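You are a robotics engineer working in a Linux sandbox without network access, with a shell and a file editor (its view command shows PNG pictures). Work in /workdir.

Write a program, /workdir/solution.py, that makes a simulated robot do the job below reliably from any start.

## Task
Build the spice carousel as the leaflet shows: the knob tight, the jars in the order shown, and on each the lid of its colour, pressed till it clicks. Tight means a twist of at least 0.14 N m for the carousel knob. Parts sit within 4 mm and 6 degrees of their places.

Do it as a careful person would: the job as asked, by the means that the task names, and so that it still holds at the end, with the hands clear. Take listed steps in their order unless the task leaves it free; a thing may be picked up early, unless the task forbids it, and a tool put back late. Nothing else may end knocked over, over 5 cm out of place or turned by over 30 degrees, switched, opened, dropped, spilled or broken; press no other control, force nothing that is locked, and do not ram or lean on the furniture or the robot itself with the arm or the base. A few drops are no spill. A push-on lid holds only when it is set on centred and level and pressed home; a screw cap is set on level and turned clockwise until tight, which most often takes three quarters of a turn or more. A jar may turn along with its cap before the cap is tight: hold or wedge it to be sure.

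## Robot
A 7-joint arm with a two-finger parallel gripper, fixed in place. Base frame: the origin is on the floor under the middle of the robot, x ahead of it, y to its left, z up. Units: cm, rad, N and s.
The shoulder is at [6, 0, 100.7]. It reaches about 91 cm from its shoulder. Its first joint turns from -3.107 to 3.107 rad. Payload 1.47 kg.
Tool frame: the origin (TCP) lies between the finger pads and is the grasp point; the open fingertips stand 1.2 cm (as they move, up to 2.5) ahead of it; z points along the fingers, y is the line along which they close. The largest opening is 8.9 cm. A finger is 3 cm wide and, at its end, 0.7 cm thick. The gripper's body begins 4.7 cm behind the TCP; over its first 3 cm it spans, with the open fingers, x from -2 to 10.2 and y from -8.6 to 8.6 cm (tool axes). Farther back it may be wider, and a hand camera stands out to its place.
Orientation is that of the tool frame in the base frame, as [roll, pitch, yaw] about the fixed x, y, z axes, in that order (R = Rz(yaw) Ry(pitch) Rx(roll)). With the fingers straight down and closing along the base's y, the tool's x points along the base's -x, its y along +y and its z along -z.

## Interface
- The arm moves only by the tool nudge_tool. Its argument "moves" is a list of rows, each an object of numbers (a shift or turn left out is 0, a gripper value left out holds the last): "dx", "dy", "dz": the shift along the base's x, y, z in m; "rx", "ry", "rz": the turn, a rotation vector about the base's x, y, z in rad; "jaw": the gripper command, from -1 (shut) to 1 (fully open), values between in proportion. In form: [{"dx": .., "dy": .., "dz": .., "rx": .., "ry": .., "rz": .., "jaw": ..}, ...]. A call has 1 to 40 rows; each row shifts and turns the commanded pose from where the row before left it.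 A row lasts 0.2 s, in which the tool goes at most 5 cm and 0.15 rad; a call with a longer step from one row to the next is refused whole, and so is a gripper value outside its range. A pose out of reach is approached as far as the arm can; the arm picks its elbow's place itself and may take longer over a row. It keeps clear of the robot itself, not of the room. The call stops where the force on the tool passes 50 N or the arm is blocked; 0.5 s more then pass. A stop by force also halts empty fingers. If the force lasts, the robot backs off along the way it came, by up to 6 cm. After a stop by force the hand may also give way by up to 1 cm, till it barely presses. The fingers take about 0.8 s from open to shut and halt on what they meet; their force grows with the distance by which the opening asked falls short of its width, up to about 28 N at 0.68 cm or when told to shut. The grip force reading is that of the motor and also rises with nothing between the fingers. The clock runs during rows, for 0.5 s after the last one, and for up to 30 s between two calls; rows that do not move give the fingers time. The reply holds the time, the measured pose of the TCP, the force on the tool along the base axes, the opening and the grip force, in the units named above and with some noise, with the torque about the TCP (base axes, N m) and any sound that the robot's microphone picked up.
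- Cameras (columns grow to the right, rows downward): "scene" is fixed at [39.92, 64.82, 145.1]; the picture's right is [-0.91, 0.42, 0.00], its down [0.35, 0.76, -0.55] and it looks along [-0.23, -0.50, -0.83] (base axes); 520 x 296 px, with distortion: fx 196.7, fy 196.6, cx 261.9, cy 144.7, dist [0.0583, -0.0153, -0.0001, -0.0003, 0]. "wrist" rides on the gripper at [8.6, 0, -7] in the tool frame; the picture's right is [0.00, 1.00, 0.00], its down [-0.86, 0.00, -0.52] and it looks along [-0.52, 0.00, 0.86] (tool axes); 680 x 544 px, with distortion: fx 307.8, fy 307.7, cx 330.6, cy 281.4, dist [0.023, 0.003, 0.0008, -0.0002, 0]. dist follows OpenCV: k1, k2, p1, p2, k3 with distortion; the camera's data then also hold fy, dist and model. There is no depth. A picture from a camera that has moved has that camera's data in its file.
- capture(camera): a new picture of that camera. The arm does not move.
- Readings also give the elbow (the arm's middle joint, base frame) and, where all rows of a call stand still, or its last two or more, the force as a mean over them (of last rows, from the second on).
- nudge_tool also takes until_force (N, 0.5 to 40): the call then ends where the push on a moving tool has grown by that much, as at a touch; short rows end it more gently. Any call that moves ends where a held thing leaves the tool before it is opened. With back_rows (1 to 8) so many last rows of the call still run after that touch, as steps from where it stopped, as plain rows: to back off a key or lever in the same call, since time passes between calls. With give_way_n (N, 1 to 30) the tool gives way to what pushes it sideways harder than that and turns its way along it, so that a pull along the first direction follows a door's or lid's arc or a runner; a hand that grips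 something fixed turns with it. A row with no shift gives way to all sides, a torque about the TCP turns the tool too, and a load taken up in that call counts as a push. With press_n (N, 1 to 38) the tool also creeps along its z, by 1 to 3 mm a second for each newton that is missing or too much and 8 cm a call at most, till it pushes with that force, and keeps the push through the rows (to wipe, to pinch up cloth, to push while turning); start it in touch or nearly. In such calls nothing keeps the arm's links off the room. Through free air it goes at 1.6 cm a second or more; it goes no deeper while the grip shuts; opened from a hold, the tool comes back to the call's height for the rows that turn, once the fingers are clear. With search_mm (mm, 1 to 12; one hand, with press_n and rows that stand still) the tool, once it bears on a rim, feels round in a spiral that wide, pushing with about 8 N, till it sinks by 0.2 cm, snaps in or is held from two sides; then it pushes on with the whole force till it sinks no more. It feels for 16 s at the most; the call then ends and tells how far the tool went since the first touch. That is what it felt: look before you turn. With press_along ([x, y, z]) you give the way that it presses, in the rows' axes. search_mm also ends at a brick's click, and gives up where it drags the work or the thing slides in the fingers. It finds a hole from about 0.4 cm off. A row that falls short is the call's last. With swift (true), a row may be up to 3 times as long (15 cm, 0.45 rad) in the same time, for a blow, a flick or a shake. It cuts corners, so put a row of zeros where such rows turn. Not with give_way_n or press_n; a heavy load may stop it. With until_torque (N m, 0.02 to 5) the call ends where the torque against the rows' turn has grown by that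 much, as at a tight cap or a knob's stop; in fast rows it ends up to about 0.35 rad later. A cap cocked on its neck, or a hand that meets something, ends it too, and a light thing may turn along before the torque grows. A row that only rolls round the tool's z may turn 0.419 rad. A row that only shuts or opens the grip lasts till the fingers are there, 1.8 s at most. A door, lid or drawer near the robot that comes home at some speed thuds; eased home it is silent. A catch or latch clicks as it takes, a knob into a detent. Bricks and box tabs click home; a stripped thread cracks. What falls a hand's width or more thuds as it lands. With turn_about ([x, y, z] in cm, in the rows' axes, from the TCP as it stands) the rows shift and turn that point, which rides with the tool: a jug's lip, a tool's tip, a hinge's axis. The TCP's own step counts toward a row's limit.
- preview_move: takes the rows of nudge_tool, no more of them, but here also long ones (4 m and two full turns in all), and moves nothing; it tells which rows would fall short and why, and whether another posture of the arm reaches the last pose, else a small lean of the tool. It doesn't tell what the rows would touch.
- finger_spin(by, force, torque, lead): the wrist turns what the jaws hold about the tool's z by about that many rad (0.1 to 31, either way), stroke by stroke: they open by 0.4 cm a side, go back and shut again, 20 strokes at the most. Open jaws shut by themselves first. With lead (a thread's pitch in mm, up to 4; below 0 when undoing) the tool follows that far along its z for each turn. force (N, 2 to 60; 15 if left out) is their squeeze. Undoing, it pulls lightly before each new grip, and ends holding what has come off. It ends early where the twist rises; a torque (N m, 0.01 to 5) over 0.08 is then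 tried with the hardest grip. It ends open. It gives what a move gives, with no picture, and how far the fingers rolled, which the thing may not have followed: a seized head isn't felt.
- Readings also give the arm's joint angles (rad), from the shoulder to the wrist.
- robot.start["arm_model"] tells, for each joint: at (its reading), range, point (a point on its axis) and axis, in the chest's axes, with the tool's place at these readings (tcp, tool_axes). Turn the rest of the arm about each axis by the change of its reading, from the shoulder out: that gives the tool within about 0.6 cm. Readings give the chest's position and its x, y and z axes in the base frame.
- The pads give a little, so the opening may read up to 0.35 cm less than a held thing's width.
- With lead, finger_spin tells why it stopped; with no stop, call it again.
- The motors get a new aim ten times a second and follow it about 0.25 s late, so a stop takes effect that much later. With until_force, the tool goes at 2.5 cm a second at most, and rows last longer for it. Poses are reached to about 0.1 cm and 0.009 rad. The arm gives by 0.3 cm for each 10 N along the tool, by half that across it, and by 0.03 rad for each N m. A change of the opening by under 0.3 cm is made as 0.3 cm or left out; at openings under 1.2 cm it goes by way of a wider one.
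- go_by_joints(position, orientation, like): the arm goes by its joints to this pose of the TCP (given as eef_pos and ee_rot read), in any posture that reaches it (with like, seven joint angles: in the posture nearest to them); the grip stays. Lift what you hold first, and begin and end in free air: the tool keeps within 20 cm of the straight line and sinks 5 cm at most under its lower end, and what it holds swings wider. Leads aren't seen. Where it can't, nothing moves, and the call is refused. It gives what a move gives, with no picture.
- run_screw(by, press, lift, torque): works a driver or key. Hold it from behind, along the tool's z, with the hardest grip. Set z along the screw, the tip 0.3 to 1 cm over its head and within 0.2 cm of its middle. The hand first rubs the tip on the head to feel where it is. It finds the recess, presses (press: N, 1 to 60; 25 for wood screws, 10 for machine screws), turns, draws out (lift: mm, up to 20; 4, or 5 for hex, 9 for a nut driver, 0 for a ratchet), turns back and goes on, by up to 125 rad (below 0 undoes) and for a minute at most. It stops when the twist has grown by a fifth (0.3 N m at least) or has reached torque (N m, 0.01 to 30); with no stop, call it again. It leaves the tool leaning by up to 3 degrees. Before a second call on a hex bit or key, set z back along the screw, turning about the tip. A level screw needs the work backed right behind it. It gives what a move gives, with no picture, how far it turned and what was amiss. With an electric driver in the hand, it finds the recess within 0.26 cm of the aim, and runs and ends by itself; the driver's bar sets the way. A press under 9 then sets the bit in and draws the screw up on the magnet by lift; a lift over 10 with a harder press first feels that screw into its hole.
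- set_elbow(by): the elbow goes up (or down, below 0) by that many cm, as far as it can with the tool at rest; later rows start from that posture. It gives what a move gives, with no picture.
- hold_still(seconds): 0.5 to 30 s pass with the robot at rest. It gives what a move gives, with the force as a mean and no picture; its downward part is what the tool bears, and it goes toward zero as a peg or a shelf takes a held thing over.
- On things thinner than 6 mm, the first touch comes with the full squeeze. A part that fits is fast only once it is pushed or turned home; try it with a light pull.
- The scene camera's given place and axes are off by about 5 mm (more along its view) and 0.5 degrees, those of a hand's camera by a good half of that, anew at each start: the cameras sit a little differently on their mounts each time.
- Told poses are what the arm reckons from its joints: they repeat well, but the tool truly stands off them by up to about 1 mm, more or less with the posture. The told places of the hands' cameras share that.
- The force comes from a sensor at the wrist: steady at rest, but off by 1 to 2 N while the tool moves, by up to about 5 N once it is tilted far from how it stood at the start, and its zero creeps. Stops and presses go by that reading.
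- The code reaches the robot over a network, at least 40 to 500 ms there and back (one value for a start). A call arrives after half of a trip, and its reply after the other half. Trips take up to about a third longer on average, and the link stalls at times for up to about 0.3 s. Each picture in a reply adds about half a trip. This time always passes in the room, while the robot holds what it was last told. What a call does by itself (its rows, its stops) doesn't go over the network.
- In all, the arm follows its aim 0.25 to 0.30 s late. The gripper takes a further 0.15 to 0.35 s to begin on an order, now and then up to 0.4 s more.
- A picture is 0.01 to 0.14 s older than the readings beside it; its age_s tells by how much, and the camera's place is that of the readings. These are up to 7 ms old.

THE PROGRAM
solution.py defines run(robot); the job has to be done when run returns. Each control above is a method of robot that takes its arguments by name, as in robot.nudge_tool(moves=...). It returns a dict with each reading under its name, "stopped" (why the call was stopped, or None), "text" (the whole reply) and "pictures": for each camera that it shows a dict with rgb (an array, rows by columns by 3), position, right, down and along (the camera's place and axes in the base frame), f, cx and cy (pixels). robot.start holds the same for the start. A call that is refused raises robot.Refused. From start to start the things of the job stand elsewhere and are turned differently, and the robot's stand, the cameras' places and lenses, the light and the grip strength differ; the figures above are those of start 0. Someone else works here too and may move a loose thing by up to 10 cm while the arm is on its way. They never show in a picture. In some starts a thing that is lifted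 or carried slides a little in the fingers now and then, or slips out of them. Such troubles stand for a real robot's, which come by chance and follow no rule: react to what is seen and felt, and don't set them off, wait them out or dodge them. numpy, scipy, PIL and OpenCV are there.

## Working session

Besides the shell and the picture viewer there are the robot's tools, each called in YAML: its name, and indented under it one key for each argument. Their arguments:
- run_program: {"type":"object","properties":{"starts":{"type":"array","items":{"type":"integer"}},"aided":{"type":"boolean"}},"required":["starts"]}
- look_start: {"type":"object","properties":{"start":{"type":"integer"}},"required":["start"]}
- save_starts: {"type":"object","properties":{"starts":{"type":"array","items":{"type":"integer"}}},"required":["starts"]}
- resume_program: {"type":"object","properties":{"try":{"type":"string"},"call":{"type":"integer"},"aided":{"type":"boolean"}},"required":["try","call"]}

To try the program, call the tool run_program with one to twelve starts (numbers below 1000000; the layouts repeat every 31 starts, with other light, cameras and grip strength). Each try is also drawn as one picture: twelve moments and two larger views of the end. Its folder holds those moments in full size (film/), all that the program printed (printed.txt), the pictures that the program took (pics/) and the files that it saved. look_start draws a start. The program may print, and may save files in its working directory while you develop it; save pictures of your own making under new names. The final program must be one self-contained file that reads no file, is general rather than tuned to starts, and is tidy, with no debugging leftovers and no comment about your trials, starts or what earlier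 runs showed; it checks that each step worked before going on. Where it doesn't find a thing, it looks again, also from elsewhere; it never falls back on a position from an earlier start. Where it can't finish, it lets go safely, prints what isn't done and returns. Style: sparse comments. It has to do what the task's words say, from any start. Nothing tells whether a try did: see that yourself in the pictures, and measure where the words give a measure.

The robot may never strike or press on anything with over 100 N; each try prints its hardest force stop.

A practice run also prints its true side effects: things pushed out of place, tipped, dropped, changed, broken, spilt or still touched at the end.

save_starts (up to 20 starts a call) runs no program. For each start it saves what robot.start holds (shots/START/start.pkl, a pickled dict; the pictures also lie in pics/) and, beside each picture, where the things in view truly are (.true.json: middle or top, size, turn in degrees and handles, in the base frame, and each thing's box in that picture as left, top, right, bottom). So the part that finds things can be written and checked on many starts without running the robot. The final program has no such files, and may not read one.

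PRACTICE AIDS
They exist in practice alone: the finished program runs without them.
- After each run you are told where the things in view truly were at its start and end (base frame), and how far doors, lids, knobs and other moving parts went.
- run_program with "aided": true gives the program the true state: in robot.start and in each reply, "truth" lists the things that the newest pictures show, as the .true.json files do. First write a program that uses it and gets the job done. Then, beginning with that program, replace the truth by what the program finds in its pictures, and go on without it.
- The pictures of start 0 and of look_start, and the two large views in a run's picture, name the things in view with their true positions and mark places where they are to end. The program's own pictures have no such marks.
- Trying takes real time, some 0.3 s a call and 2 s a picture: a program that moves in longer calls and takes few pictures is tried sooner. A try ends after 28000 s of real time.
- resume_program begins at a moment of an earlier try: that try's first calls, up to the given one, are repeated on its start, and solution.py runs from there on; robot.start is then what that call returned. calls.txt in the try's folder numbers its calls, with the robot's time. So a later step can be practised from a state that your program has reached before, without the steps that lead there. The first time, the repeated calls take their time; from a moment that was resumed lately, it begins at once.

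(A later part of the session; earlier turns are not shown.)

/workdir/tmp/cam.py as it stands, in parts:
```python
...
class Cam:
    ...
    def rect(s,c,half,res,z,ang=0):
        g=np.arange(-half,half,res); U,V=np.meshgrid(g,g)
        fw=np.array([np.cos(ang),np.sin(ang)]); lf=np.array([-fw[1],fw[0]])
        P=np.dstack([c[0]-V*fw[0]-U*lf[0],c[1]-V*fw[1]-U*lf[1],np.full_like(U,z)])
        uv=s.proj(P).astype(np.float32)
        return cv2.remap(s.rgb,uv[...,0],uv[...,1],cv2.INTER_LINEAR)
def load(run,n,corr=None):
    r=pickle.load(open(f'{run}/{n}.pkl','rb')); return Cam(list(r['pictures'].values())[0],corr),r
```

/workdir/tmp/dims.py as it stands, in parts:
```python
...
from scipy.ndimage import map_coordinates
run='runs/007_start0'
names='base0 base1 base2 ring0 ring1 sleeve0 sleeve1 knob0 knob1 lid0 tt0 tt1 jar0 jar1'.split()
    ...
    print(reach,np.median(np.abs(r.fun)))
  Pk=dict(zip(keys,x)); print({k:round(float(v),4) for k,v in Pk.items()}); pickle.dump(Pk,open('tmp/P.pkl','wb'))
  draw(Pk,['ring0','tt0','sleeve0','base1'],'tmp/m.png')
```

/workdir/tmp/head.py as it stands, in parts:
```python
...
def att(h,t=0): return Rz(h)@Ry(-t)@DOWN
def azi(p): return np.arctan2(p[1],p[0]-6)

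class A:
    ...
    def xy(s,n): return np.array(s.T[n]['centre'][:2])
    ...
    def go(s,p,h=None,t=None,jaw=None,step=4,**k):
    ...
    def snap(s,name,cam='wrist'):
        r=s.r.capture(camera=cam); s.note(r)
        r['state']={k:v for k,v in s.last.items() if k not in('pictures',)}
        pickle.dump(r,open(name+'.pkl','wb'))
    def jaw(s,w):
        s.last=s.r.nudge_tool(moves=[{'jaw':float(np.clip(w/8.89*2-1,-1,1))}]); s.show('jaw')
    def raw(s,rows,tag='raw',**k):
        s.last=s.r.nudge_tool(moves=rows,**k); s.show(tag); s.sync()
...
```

View /workdir/tmp/m.png

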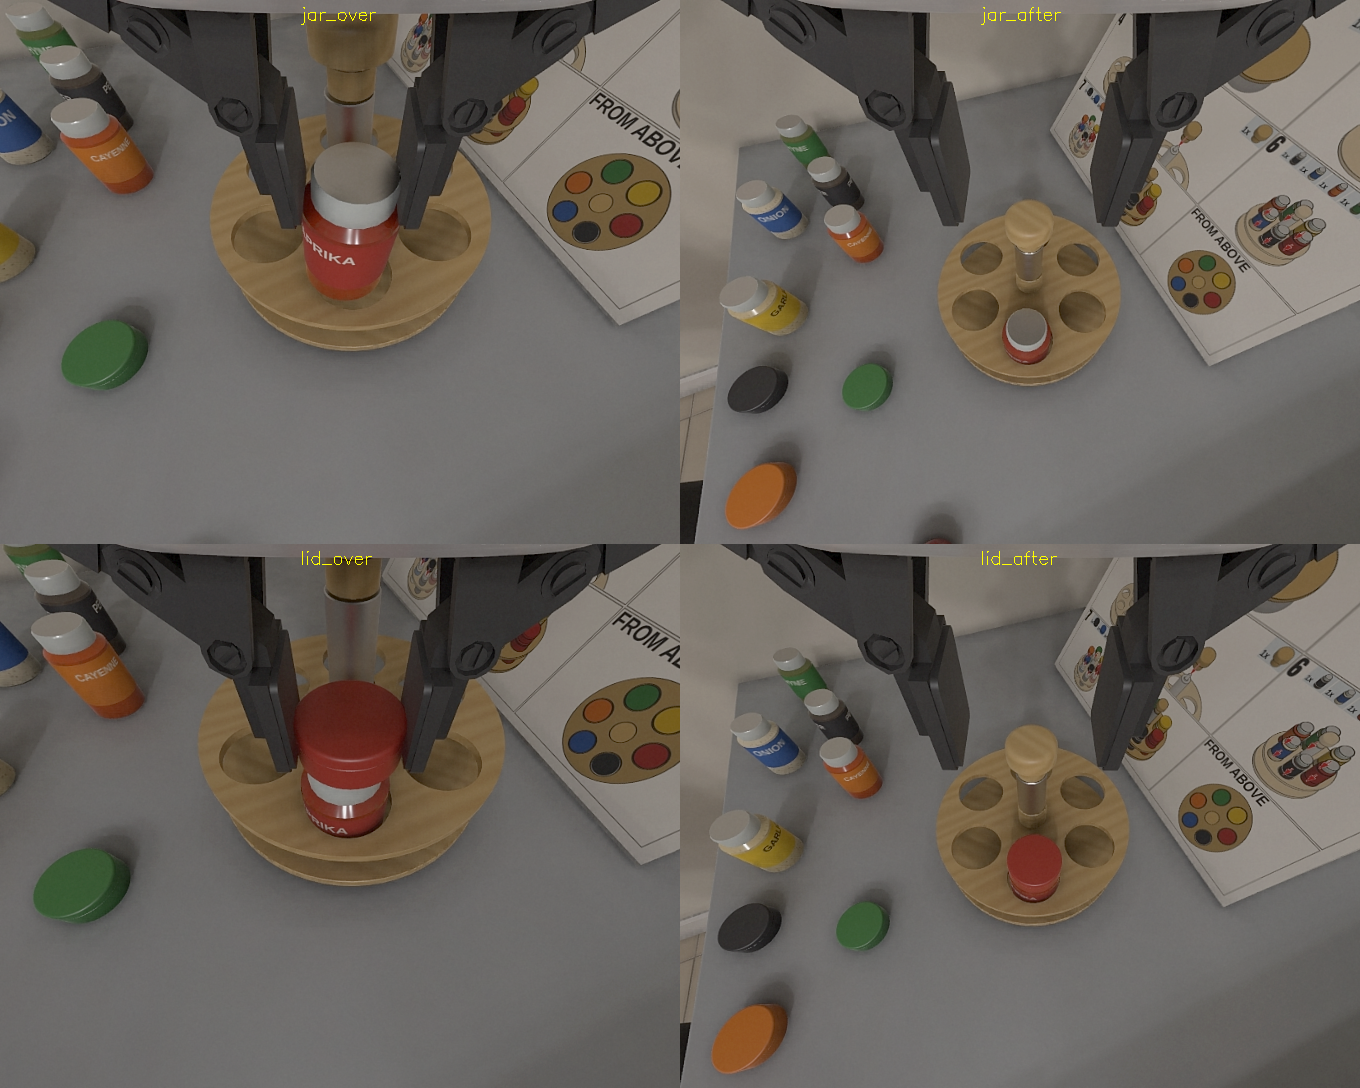

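```bash
cd /workdir; python3 -c "
import pickle
r=pickle.load(open('runs/012_start0/lid_after.pkl','rb')); print(r['pictures']['wrist']['position'], r['state']['text'])" | head -3; cat tmp/head.py > solution.py; cat >> solution.py <<'E'
def run(robot):
    a=A(robot); a.quiet=True
    a.go([35,20,105],a.h+azi([35,20])-azi(a.p))
    b=a.xy('carousel base'); h=azi(b)+np.pi
    a.go([*b,92],h,0); a.jaw(4.2)
    R=att(h)
    out=[]
    for x,y in [(-2.6,0),(-3.3,0),(-4.5,0),(-5.5,0),(-6.3,0),(-7,0),(-4.5,2),(-4.5,3),(-4.5,-2),(-4.5,-3),(-2.3,3),(-2.3,5),(-3,4),(3,0),(4.5,0),(6,0),(7.2,0),(8,0),(9,0),(10,0),(11,0),(9,2),(9,3),(9,4),(9,5),(9,-3),(0,3.3),(0,4),(0,5),(0,6),(0,7),(0,8),(1.5,4),(1.5,5.5)]:
        p=b-(R@[x,y,0])[:2]
        a.go([*p,92])
        a.go([*p,79],until_force=2,step=2)
        out.append((x,y,round(a.last['eef_pos'][2]-88.7,1),bool(a.last['stopped'])))
        a.go([*p,92])
    print(out)
    a.go([*b,92]); a.go([*b,85]); a.quiet=False; a.jaw(0); a.go([*b,85.5]); a.raw([{}]*3)
    a.go(a.p+[-3,0,0],step=1); a.go(a.p+[0,0,-1],until_force=5,step=0.5); a.jaw(4); a.go([*a.p[:2],95]); a.snap('x')
E
```

```text
[ 52.64  35.16 106.04] t: 335.0
eef_pos: [49.23, 43.05, 99.1]
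ee_rot: [3.129, 0.004, -1.171]
```

run_program:
  starts: [26]
  aided: true

```text
start 26: the program ran to its end; ended at 270 s after 115 calls; force stops 0; side effects: none; picture: runs/013_start26/film.png
truly, at the start (base frame, cm): carousel base middle [48.1, 11.1, 81.3], turned 8.0 degrees; bamboo turntable middle [61.4, 37.5, 76.0], turned 7.0 degrees; bamboo jar ring middle [63.8, -11.8, 75.5], turned 179.0 degrees; steel sleeve middle [59.0, 22.4, 76.3], turned -133.0 degrees; red spice jar middle [34.6, 41.3, 77.5], turned -1.0 degrees; yellow spice jar middle [45.3, 36.1, 77.5], turned 131.0 degrees; green spice jar middle [39.7, 50.5, 77.5], turned -73.0 degrees; orange spice jar middle [41.6, 27.4, 77.5], turned 39.0 degrees; blue spice jar middle [33.0, 51.9, 77.5], turned 177.0 degrees; black spice jar middle [46.2, 43.6, 77.5], turned -116.0 degrees; carousel knob middle [66.1, 14.0, 75.6], turned -136.0 degrees; red jar lid middle [40.2, -7.3, 74.8], turned -36.0 degrees; yellow jar lid middle [44.1, -14.0, 74.8], turned -1.0 degrees; green jar lid middle [35.0, 20.0, 74.8], turned -67.0 degrees; orange jar lid middle [64.1, 2.5, 74.8], turned 62.0 degrees; blue jar lid middle [34.8, -16.4, 74.8], turned -60.0 degrees
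truly, at the end (base frame, cm): carousel base middle [44.5, 10.9, 81.3], turned 5.0 degrees; bamboo turntable middle [61.4, 37.5, 76.0], turned 7.0 degrees; bamboo jar ring middle [63.8, -11.8, 75.5], turned 179.0 degrees; steel sleeve middle [59.0, 22.4, 76.3], turned -133.0 degrees; red spice jar middle [34.6, 41.3, 77.5], turned -1.0 degrees; yellow spice jar middle [45.3, 36.1, 77.5], turned 131.0 degrees; green spice jar middle [39.7, 50.5, 77.5], turned -73.0 degrees; orange spice jar middle [41.6, 27.4, 77.5], turned 39.0 degrees; blue spice jar middle [33.0, 51.9, 77.5], turned 177.0 degrees; black spice jar middle [46.2, 43.6, 77.5], turned -116.0 degrees; carousel knob middle [66.1, 14.0, 75.6], turned -136.0 degrees; red jar lid middle [40.2, -7.3, 74.8], turned -36.0 degrees; yellow jar lid middle [44.1, -14.0, 74.8], turned -1.0 degrees; green jar lid middle [35.0, 20.0, 74.8], turned -67.0 degrees; orange jar lid middle [64.1, 2.5, 74.8], turned 62.0 degrees; blue jar lid middle [34.8, -16.4, 74.8], turned -60.0 degrees
[(-2.6, 0, -8.4, True), (-3.3, 0, -8.2, True), (-4.5, 0, -8.2, True), (-5.5, 0, -9.8, False), (-6.3, 0, -9.7, False), (-7, 0, -9.8, False), (-4.5, 2, -9.8, True), (-4.5, 3, -9.7, False), (-4.5, -2, -8.3, True), (-4.5, -3, -9.8, False), (-2.3, 3, -9.6, True), (-2.3, 5, -9.7, False), (-3, 4, -9.7, False), (3, 0, -4.6, True), (4.5, 0, -9.7, False), (6, 0, -9.8, False), (7.2, 0, -9.3, True), (8, 0, -7.6, True), (9, 0, -7.0, True), (10, 0, -6.5, True), (11, 0, -7.5, True), (9, 2, -9.6, False), (9, 3, -9.7, False), (9, 4, -9.7, False), (9, 5, -9.7, False), (9, -3, -9.7, False), (0, 3.3, 1.6, True), (0, 4, -2.1, True), (0, 5, -3.0, True), (0, 6, -3.7, True), (0, 7, -4.5, True), (0, 8, -9.7, False), (1.5, 4, -2.1, True), (1.5, 5.5, -4.7, True)]
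jaw 263.3 p [48.17, 10.97, 84.96] e [ 0.07 -0.13 -0.04] [ 0.001  0.002 -0.   ] F [0.28, -1.16, 0.49] [0.04, -0.02, 0.02] w 0.99 27.8 q [ 0.47 -0.21 -0.02] {}
 264.1 p [48.03, 11.01, 84.96] e [-0.07 -0.09 -0.54] [ 0.001  0.003 -0.   ] F [3.0, -2.0, -7.7] [-0.02, -0.12, 0.04] w 0.99 28.1 q [ 0.47 -0.21 -0.02] {}
raw 265.3 p [48.03, 11.01, 84.96] e [-0.07 -0.09 -0.54] [ 0.001  0.003 -0.   ] F [3.32, -1.91, -8.36] [0.03, -0.07, 0.02] w 0.99 28.1 q [ 0.47 -0.21 -0.02] {}
 266.5 p [45.04, 11.02, 84.97] e [0.01 0.01 0.01] [0.001 0.002 0.002] F [4.3, -2.2, -8.9] [0.02, -0.07, 0.03] w 0.96 28.0 q [ 0.48 -0.2   0.02] {}
 267.7 p [45.04, 11.02, 84.96] e [0.01 0.01 1.  ] [-0.     0.003  0.004] F [-0.9, -3.2, 1.3] [0.0, 0.05, 0.05] w 0.96 28.2 q [ 0.47 -0.2   0.02] {'stopped': "stopped in row 2: the force on the tool changed by as much as was asked; the commanded pose now lies on the row's line, as far along as the tool got"}
jaw 269.1 p [45.11, 11.09, 84.97] e [0.07 0.07 0.01] [0. 0. 0.] F [-0.07, -1.28, 0.74] [0.07, 0.01, 0.0] w 3.97 0.0 q [ 0.48 -0.2   0.02] {}
 270.3 p [45.11, 11.05, 95.1] e [0.07 0.03 0.1 ] [ 0.001 -0.002  0.   ] F [0.2, 0.0, 0.9] [-0.01, 0.04, 0.0] w 3.97 0.1 q [ 0.46 -0.18  0.04] {}
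```

```bash
cd /workdir; cat > tmp/r.py <<'E'
import sys; sys.path.insert(0,'tmp')
from cam import *
P=pickle.load(open('tmp/P.pkl','rb')); corr=np.array([P[f'c{k}'] for k in range(6)])
cs=[load('runs/006_start0',n,corr)[0] for n in('s0','s1','s2','s3')]+[load('runs/007_start0',n,corr)[0] for n in('w0','w1','w2','w3')]
c=np.array([45.,50.]); ims=[]
for z,idx in ((74,[0,1,2,3]),(0,[3]),(82,[0,1,6,7]),(85,[0,1,6,7])):
    R=np.array([cs[i].rect(c,55,0.16,z,np.pi/4) for i in idx]).astype(float)
    R[R.sum(-1)==0]=np.nan
    m=np.nan_to_num(np.nanmean(R,0))
    im=(255*(m/255)**0.7).astype(np.uint8)[...,::-1].copy()
    for u in range(-50,51,5):
        x=int((u+55)/0.16); cv2.putText(im,str(u),(x-8,682),0,0.3,(0,255,0)); cv2.putText(im,str(-u),(0,x+3),0,0.3,(0,255,0))
        for v in range(-50,51,5): cv2.circle(im,(x,int((v+55)/0.16)),1,(0,0,255),-1)
    cv2.putText(im,f'z={z}',(30,20),0,0.6,(0,255,255),1)
    ims.append(im)
cv2.imwrite('tmp/m.png',np.vstack([np.hstack(ims[:2]),np.hstack(ims[2:])]))
E
python3 tmp/r.py 2>/dev/null
```

```text
(no output)
```

View /workdir/tmp/m.png

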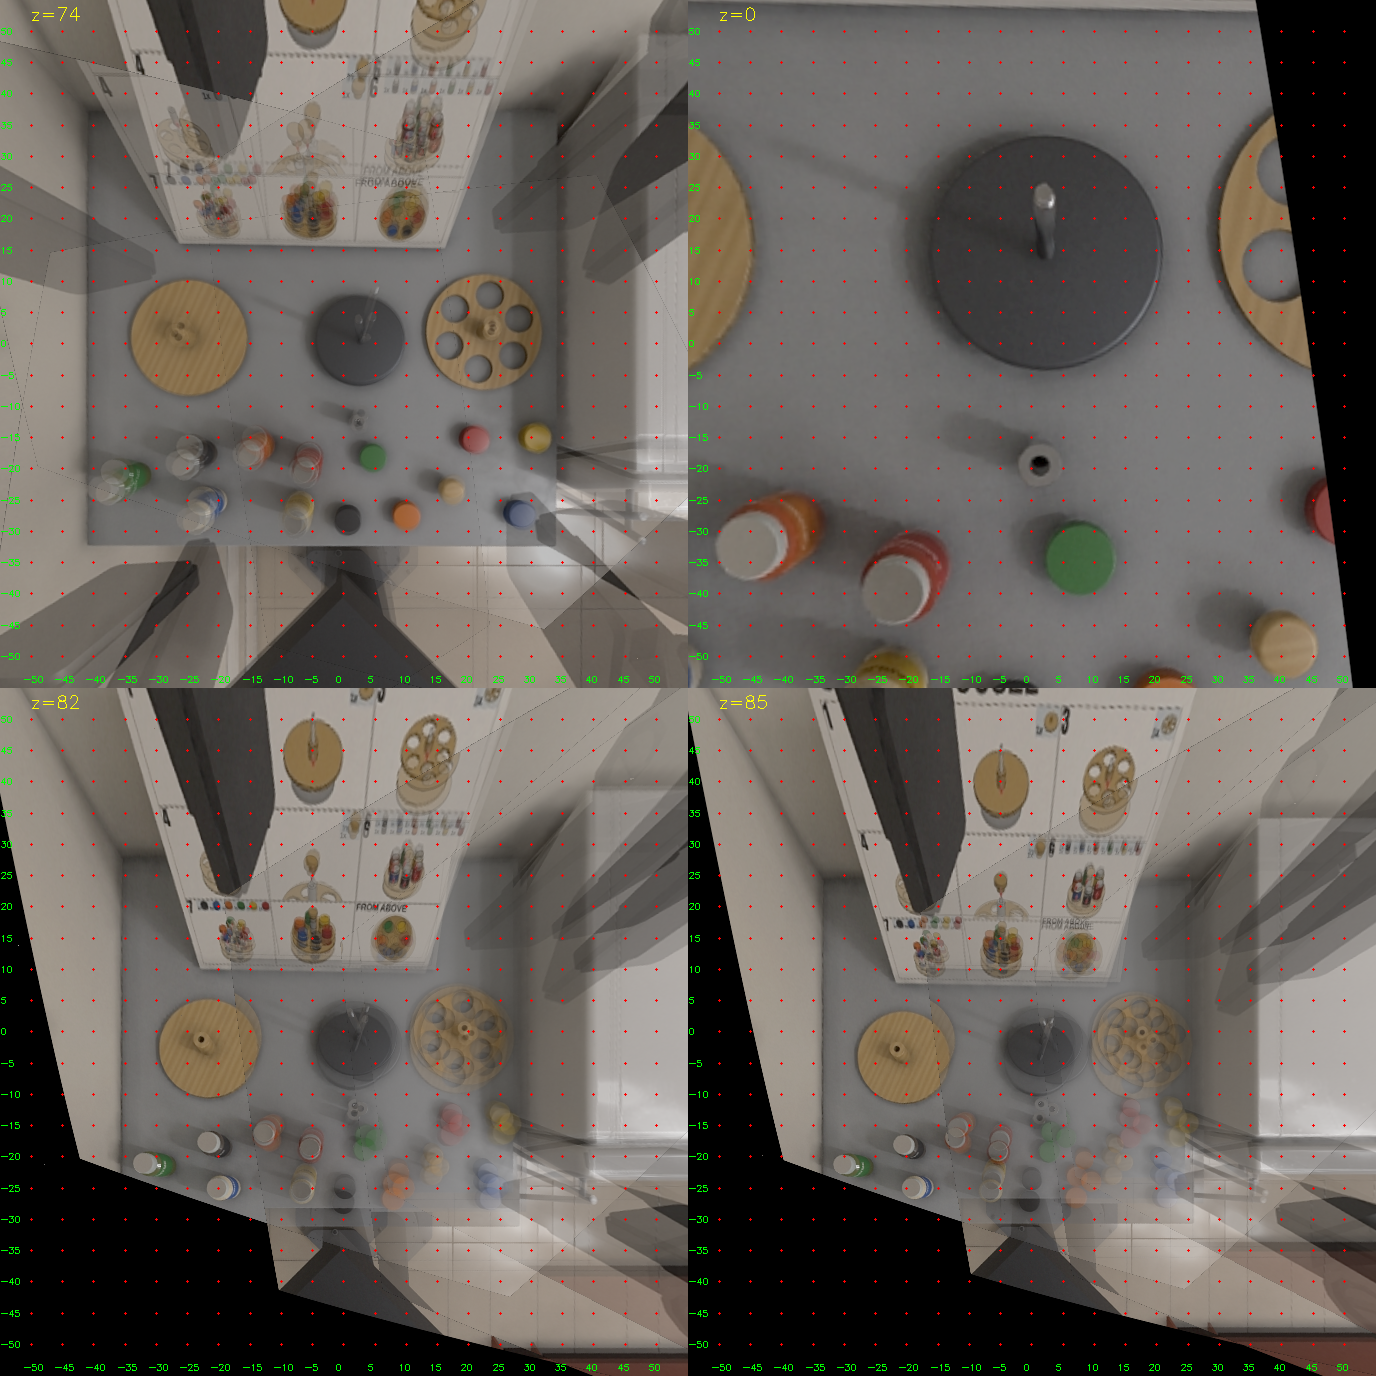

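```bash
cd /workdir; ls; ls tmp runs; cat tmp/head.py; cat tmp/cam.py; cat tmp/dims.py
```

```text
pics
runs
shots
solution.py
start0
tmp
runs:
002_start1
004_start3
005_start3
006_start0
006_start1
006_start10
006_start20
006_start3
006_start7
007_start0
008_start0
009_start0
010_start0
011_start0
012_start0
013_start26

tmp:
P.pkl
a.png
b.png
c.png
cam.py
dims.py
hand.py
head.py
lay.py
layouts.pkl
m.png
mont.py
prof.py
r.py
v.py
import numpy as np, cv2, pickle
from scipy.spatial.transform import Rotation as Rot

DOWN = np.diag([-1.0, 1.0, -1.0])
def Rz(a): return Rot.from_rotvec([0,0,a]).as_matrix()
def Ry(a): return Rot.from_rotvec([0,a,0]).as_matrix()
def unit(a): return np.array([np.cos(a),np.sin(a)])
def att(h,t=0): return Rz(h)@Ry(-t)@DOWN
def azi(p): return np.arctan2(p[1],p[0]-6)

class A:
    def __init__(s, robot):
        s.r=robot; s.last=robot.start; s.quiet=False
        s.T={}; s.note(robot.start); s.sync()
    def note(s,r):
        for t in r.get('truth',[]) or []: s.T[t['name']]=t
    def xy(s,n): return np.array(s.T[n]['centre'][:2])
    def meas(s): return np.array(s.last['eef_pos']), Rot.from_euler('xyz',s.last['ee_rot']).as_matrix()
    def sync(s):
        s.p,s.R=s.meas()
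        h=np.arctan2(s.R[1,1],s.R[0,1])-np.pi/2
        want=azi(s.p)-np.pi-s.last['joint angles'][6]
        s.h=h+2*np.pi*np.round((want-h)/2/np.pi)
        s.t=np.arctan2(-s.R[2,0],-s.R[2,2])
    def go(s,p,h=None,t=None,jaw=None,step=4,**k):
        p=np.array(p,float)
        if h is None: h=s.h
        else: h=azi(p)-(azi(p)-h)%(2*np.pi)
        t=s.t if t is None else t
        n=int(max(1,np.ceil(np.linalg.norm(p-s.p)/step),np.ceil(np.hypot(h-s.h,t-s.t)/0.135)))
        rows=[];P,R=s.p,s.R
        for i in range(1,n+1):
            u=i/n; P2=s.p+(p-s.p)*u; R2=att(s.h+(h-s.h)*u,s.t+(t-s.t)*u)
            row=dict(zip(('dx','dy','dz','rx','ry','rz'),map(float,np.r_[(P2-P)/100,Rot.from_matrix(R2@R.T).as_rotvec()])))
            if jaw is not None: row['jaw']=jaw
            rows.append(row);P,R=P2,R2
        for i in range(0,n,40):
            s.last=s.r.nudge_tool(moves=rows[i:i+40],**k)
            if s.last['stopped']: break
        s.p,s.R,s.h,s.t=p,R,h,t
        s.show()
        if s.last['stopped']: s.sync()
        if any('reach' in k for k in s.last): raise SystemExit('short')
    def show(s,tag=''):
        if s.quiet: return
        l=s.last; p,R=s.meas()
        print(tag,l['t'],'p',l['eef_pos'],'e',np.round(p-s.p,2),np.round(Rot.from_matrix(R@s.R.T).as_rotvec(),3),'F',l.get('mean force',l['ft_force']),l['ft_torque'],'w',l['width'],l['grip_force'],'q',np.round(l['joint angles'],2)[[0,2,6]],
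          {k:str(v)[:200] for k,v in l.items() if v is not None and not k.startswith('stopped in') and k not in('text','truth','pictures','chest axes','chest position','elbow','t','eef_pos','ee_rot','ft_force','ft_torque','width','grip_force','joint angles','mean force',"joints allow a turn about the tool's z of")})
    def snap(s,name,cam='wrist'):
        r=s.r.capture(camera=cam); s.note(r)
        r['state']={k:v for k,v in s.last.items() if k not in('pictures',)}
        pickle.dump(r,open(name+'.pkl','wb'))
    def jaw(s,w):
        s.last=s.r.nudge_tool(moves=[{'jaw':float(np.clip(w/8.89*2-1,-1,1))}]); s.show('jaw')
    def raw(s,rows,tag='raw',**k):
        s.last=s.r.nudge_tool(moves=rows,**k); s.show(tag); s.sync()
    def settle(s):
        p,R=s.meas(); d=(s.p-p)/100; w=np.zeros(3)
        s.last=s.r.nudge_tool(moves=[dict(zip(('dx','dy','dz','rx','ry','rz'),map(float,np.r_[d,w])))]); s.show('settle')
Z=74.
import numpy as np, cv2, pickle
from scipy.spatial.transform import Rotation as Rot
class Cam:
    def __init__(s,p,corr=None):
        s.rgb=p['rgb']; s.C=np.array(p['position'],float); s.R=np.array([p['right'],p['down'],p['along']],float)
        U,_,V=np.linalg.svd(s.R); s.R=U@V
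        s.f=np.array([p['f'],p['fy']]); s.c=np.array([p['cx'],p['cy']]); s.d=np.array(p['dist'])
        if corr is not None:
            s.C=s.C+corr[:3]@s.R; s.R=Rot.from_rotvec(corr[3:]).as_matrix()@s.R
    def proj(s,P):
        Q=(np.asarray(P,float)-s.C)@s.R.T
        z=np.maximum(Q[...,2],1e-3); x=Q[...,0]/z; y=Q[...,1]/z
        r=np.minimum(x*x+y*y,3); k1,k2,p1,p2,k3=s.d
        g=1+r*(k1+r*(k2+r*k3))
        return np.stack([x*g+2*p1*x*y+p2*(r+2*x*x),y*g+p1*(r+2*y*y)+2*p2*x*y],-1)*s.f+s.c
    def ray(s,uv):
        K=np.array([[s.f[0],0,s.c[0]],[0,s.f[1],s.c[1]],[0,0,1]])
        n=cv2.undistortPoints(np.array(uv,float).reshape(-1,1,2),K,s.d)[:,0]
        return np.c_[n,np.ones(len(n))]@s.R
    def hit(s,uv,z):
        d=s.ray(uv); return s.C+d*((z-s.C[2])/d[:,2])[:,None]
    def rect(s,c,half,res,z,ang=0):
        g=np.arange(-half,half,res); U,V=np.meshgrid(g,g)
        fw=np.array([np.cos(ang),np.sin(ang)]); lf=np.array([-fw[1],fw[0]])
        P=np.dstack([c[0]-V*fw[0]-U*lf[0],c[1]-V*fw[1]-U*lf[1],np.full_like(U,z)])
        uv=s.proj(P).astype(np.float32)
        return cv2.remap(s.rgb,uv[...,0],uv[...,1],cv2.INTER_LINEAR)
def load(run,n,corr=None):
    r=pickle.load(open(f'{run}/{n}.pkl','rb')); return Cam(list(r['pictures'].values())[0],corr),r
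import sys; sys.path.insert(0,'tmp')
from cam import *
from scipy.optimize import least_squares
from scipy.ndimage import map_coordinates
run='runs/007_start0'
names='base0 base1 base2 ring0 ring1 sleeve0 sleeve1 knob0 knob1 lid0 tt0 tt1 jar0 jar1'.split()
raw={n:pickle.load(open(f'{run}/{n}.pkl','rb')) for n in names}
T={t['name']:t for r in raw.values() for t in r['truth']}
P=dict(ring_r=9.1,ring_z=0.6,hole_r=2.25,hole_R=5.9,ring_a=np.radians(36),rhub_r=1.3,rbore=0.6,tt_r=9.1,tt_z=0.8,thub_r=1.4,tbore=0.6,sl_r=1.2,sbore=0.6,lid_r=2.1,lid_z=1.7,neck_r=1.7,base_r=6.9,base_z=1.6)
for k in range(6): P[f'c{k}']=[0.157,-0.1,-0.07,-0.003,-0.001,0.0027][k]
objs={'ring':'bamboo jar ring','tt':'bamboo turntable','sl':'steel sleeve','lid':'red jar lid','jar':'orange spice jar','base':'carousel base'}
for o,n in objs.items(): P[o+'x'],P[o+'y']=T[n]['centre'][:2]
def circles(P):
    L=[]
    def add(o,r,z,views,kind='all',off=(0,0)): L.append((np.array([P[o+'x']+off[0],P[o+'y']+off[1],74+z]),r,views,kind))
    V=['ring0','ring1']
    add('ring',P['ring_r'],P['ring_z'],V,'far'); add('ring',P['rhub_r'],3.0,V); add('ring',P['rbore'],3.0,V)
    for k in range(6):
        a=P['ring_a']+k*np.pi/3; add('ring',P['hole_r'],P['ring_z'],V,'all',(P['hole_R']*np.cos(a),P['hole_R']*np.sin(a)))
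    V=['tt0','tt1']
    add('tt',P['tt_r'],P['tt_z'],V,'far'); add('tt',P['thub_r'],4.0,V); add('tt',P['tbore'],4.0,V)
    V=['sleeve0','sleeve1']
    add('sl',P['sl_r'],4.6,V); add('sl',P['sbore'],4.6,V)
    add('lid',P['lid_r'],P['lid_z'],['lid0','knob1','sleeve0'],'far')
    add('jar',P['neck_r'],7,['jar0'])
    add('base',P['base_r'],P['base_z'],['base0','base1','base2','sleeve0','jar1'],'far')
    return L
def cams(P): return {n:Cam(raw[n]['pictures']['wrist'],np.array([P[f'c{k}'] for k in range(6)])) for n in names}
th=np.linspace(0,2*np.pi,60,endpoint=False); U=np.c_[np.cos(th),np.sin(th),0*th]
def draw(P,views,fn):
    cs=cams(P); ims=[]
    for v in views:
        im=cv2.resize((255*(cs[v].rgb[...,::-1]/255)**0.7).astype(np.uint8),None,fx=2,fy=2,interpolation=cv2.INTER_CUBIC)
        for c,r,V,kind in circles(P):
            if v in V:
                for u in cs[v].proj(c+r*U): cv2.circle(im,tuple(np.round((u+0.25)*2*8).astype(int)),6,(0,255,0),-1,cv2.LINE_AA,3)
        ims.append(im[::-1,::-1][200:1000,280:1080])
    cv2.imwrite(fn,np.vstack([np.hstack(ims[i:i+2]) for i in range(0,len(ims),2)]))
if __name__=='__main__':
  keys=list(P); x0=np.array([P[k] for k in keys]); x=x0.copy()
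  sig=np.array([0.002 if k in('ring_r','tt_r') else 0.1 if k[-1] in 'xy' else (0.3 if k in('c0','c1','c2') else 0.006 if k in('c3','c4','c5') else 1) for k in keys])
  for reach in (8,6,5,4,3,2,2,2):
    Pk=dict(zip(keys,x)); cs=cams(Pk); obs=[]
    for i,(c,r,V,kind) in enumerate(circles(Pk)):
        for v in V:
            cam=cs[v]; uv=cam.proj(c+r*U); t=np.roll(uv,-1,0)-np.roll(uv,1,0); n=np.c_[t[:,1],-t[:,0]]; n/=np.linalg.norm(n,axis=1)[:,None]
            f=U@(cam.C-c)-r
            m={'all':f>-1e9,'far':f<0,'near':f>0}[kind]&(uv>5).all(1)&(uv[:,0]<674)&(uv[:,1]<538)
            rr=min(reach,0.5*np.linalg.norm(uv[0]-uv[30])/2)
            s=np.arange(-rr-1,rr+1.01,0.25); S=uv[:,None]+s[None,:,None]*n[:,None]
            im=cv2.GaussianBlur(cam.rgb.astype(np.float32),(0,0),0.7)
            v_=cv2.remap(im,S[...,0].astype(np.float32),S[...,1].astype(np.float32),cv2.INTER_CUBIC)
            g=np.linalg.norm(v_[:,8:]-v_[:,:-8],axis=2); j=g.argmax(1); m&=(j>0)&(j<g.shape[1]-1)&(g.max(1)>6)
            obs.append((i,v,m,(uv+s[4+j][:,None]*n)[m],n[m]))
    def res(x):
        Pk=dict(zip(keys,x)); cs=cams(Pk); L=circles(Pk)
        return np.concatenate([((cs[v].proj(L[i][0]+L[i][1]*U[m])-e)*n).sum(1) for i,v,m,e,n in obs]+[(x-x0)/sig])
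    r=least_squares(res,x,loss='cauchy',f_scale=max(reach/4,0.6),x_scale=sig); x=r.x
    print(reach,np.median(np.abs(r.fun)))
  Pk=dict(zip(keys,x)); print({k:round(float(v),4) for k,v in Pk.items()}); pickle.dump(Pk,open('tmp/P.pkl','wb'))
  draw(Pk,['ring0','tt0','sleeve0','base1'],'tmp/m.png')
```

View /workdir/start0/pics/000_scene.png

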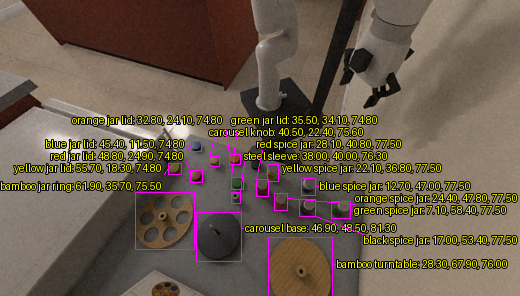

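View /workdir/start0/pics/000_wrist.png

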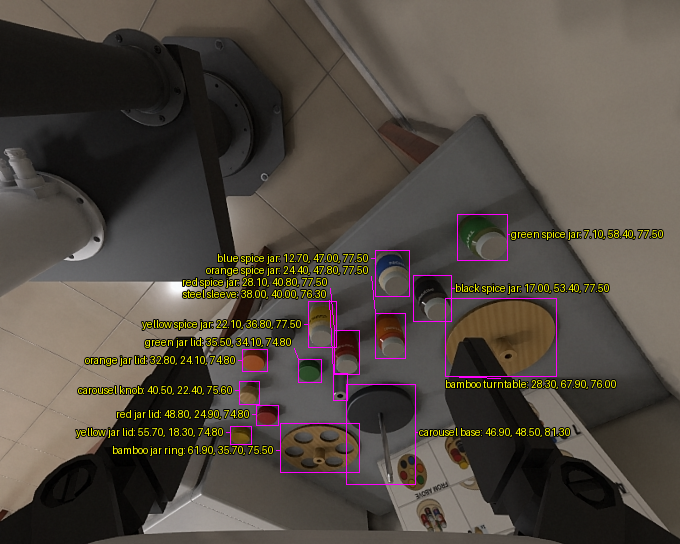

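```bash
cd /workdir; cat tmp/v.py; ls runs/006_start0 runs/007_start0 runs/009_start0 runs/010_start0 runs/011_start0 runs/012_start0 | tr '\n' ' '; python tmp/v.py runs/006_start0 s0 s1 s2 s3; python -c "
import pickle,numpy as np
L=pickle.load(open('tmp/layouts.pkl','rb'))
print(type(L)); k=list(L)[0] if isinstance(L,dict) else 0; print(L[k])
for s in (0,1,3,7,10,20):
  for n in ('s0','s1','s2','s3'):
    r=pickle.load(open(f'runs/006_start{s}/{n}.pkl','rb')); print(s,n,r['state']['eef_pos'],r['state']['ee_rot'])
"
```

```text
import pickle,cv2,numpy as np,sys
def load(run,n):
    r=pickle.load(open(f'{run}/{n}.pkl','rb')); return list(r['pictures'].values())[0],r
def bright(im,g=0.7): return (255*(im/255.)**g).astype(np.uint8)
if __name__=='__main__':
    run=sys.argv[1]; ims=[]
    for n in sys.argv[2:]:
        p,_=load(run,n); im=bright(p['rgb'][::-1,::-1,::-1]) if p['rgb'].shape[0]>300 else cv2.resize(bright(p['rgb'][:,:,::-1]),(680,544))
        im=im.copy(); cv2.putText(im,n,(300,20),0,0.6,(0,255,255),1); ims.append(im)
    while len(ims)%2: ims.append(ims[0]*0)
    cv2.imwrite('tmp/m.png',np.vstack([np.hstack(ims[i:i+2]) for i in range(0,len(ims),2)]))
runs/006_start0: calls.txt film film.png pics printed.txt s0.pkl s1.pkl s2.pkl s3.pkl sc.pkl solution.py start.pkl  runs/007_start0: base0.pkl base1.pkl base2.pkl calls.txt film film.png jar0.pkl jar1.pkl knob0.pkl knob1.pkl lid0.pkl pics printed.txt ring0.pkl ring1.pkl scene0.pkl scene1.pkl scene2.pkl sleeve0.pkl sleeve1.pkl solution.py tt0.pkl tt1.pkl w0.pkl w1.pkl w2.pkl w3.pkl  runs/009_start0: calls.txt film film.png pics printed.txt ring_grip.pkl ring_in.pkl ring_over.pkl ring_pre.pkl sleeve_grip.pkl sleeve_in.pkl sleeve_over.pkl sleeve_pre.pkl solution.py turntable_grip.pkl turntable_in.pkl turntable_over.pkl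 turntable_pre.pkl  runs/010_start0: calls.txt film film.png knob_grip.pkl knob_on.pkl knob_over.pkl pics printed.txt solution.py spin0.pkl spin1.pkl spin2.pkl  runs/011_start0: calls.txt film film.png pics printed.txt solution.py tight.pkl tight2.pkl  runs/012_start0: calls.txt film film.png jar_after.pkl jar_grip.pkl jar_on.pkl jar_over.pkl lid_after.pkl lid_grip.pkl lid_on.pkl lid_over.pkl pics press15.pkl press25.pkl press8.pkl printed.txt solution.py tight2.pkl <class 'dict'>
{'carousel base': array([46.9, 48.5]), 'bamboo turntable': array([28.3, 67.9]), 'bamboo jar ring': array([61.9, 35.7]), 'steel sleeve': array([38., 40.]), 'red spice jar': array([28.1, 40.8]), 'yellow spice jar': array([22.1, 36.8]), 'green spice jar': array([ 7.1, 58.4]), 'orange spice jar': array([24.4, 47.8]), 'blue spice jar': array([12.7, 47. ]), 'black spice jar': array([17. , 53.4]), 'carousel knob': array([40.5, 22.4]), 'red jar lid': array([48.8, 24.9]), 'yellow jar lid': array([55.7, 18.3]), 'green jar lid': array([35.5, 34.1]), 'orange jar lid': array([32.8, 24.1]), 'blue jar lid': array([45.4, 11.5])}
0 s0 [32.5, 40.1, 119.95] [3.14, -0.002, -2.669]
0 s1 [43.15, 40.86, 111.96] [-3.142, -0.147, 2.494]
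0 s2 [39.14, 43.88, 115.93] [-3.138, -0.251, 0.925]
0 s3 [35.16, 46.85, 111.96] [-3.138, -0.152, -0.649]
1 s0 [24.67, 42.9, 120.04] [-3.142, 0.002, -2.492]
1 s1 [35.1, 45.51, 112.07] [-3.14, -0.15, 2.665]
1 s2 [30.65, 47.8, 116.04] [3.14, -0.251, 1.098]
1 s3 [26.28, 50.11, 112.09] [-3.14, -0.147, -0.475]
3 s0 [44.64, 13.82, 119.99] [-3.14, -0.001, 2.965]
3 s1 [53.54, 7.89, 111.97] [-3.14, -0.15, 1.843]
3 s2 [52.17, 12.69, 115.97] [-3.138, -0.25, 0.265]
3 s3 [50.89, 17.59, 112.0] [-3.14, -0.152, -1.302]
7 s0 [56.19, 17.81, 120.05] [3.142, 0.002, 2.977]
7 s1 [65.13, 12.15, 112.03] [-3.14, -0.149, 1.857]
7 s2 [63.7, 16.93, 116.05] [-3.14, -0.251, 0.285]
7 s3 [62.27, 21.74, 111.98] [3.14, -0.15, -1.281]
10 s0 [50.85, 4.84, 120.01] [-3.142, 0.0, 2.73]
10 s1 [58.15, -2.86, 112.02] [-3.14, -0.154, 1.614]
10 s2 [57.86, 2.18, 116.0] [3.14, -0.25, 0.044]
10 s3 [57.66, 7.21, 111.94] [-3.14, -0.15, -1.532]
20 s0 [57.56, 8.25, 119.98] [3.14, 0.0, 2.794]
20 s1 [65.31, 0.94, 111.94] [-3.14, -0.15, 1.672]
20 s2 [64.76, 5.8, 115.94] [3.142, -0.251, 0.097]
20 s3 [64.3, 10.88, 111.96] [3.141, -0.15, -1.47]
```

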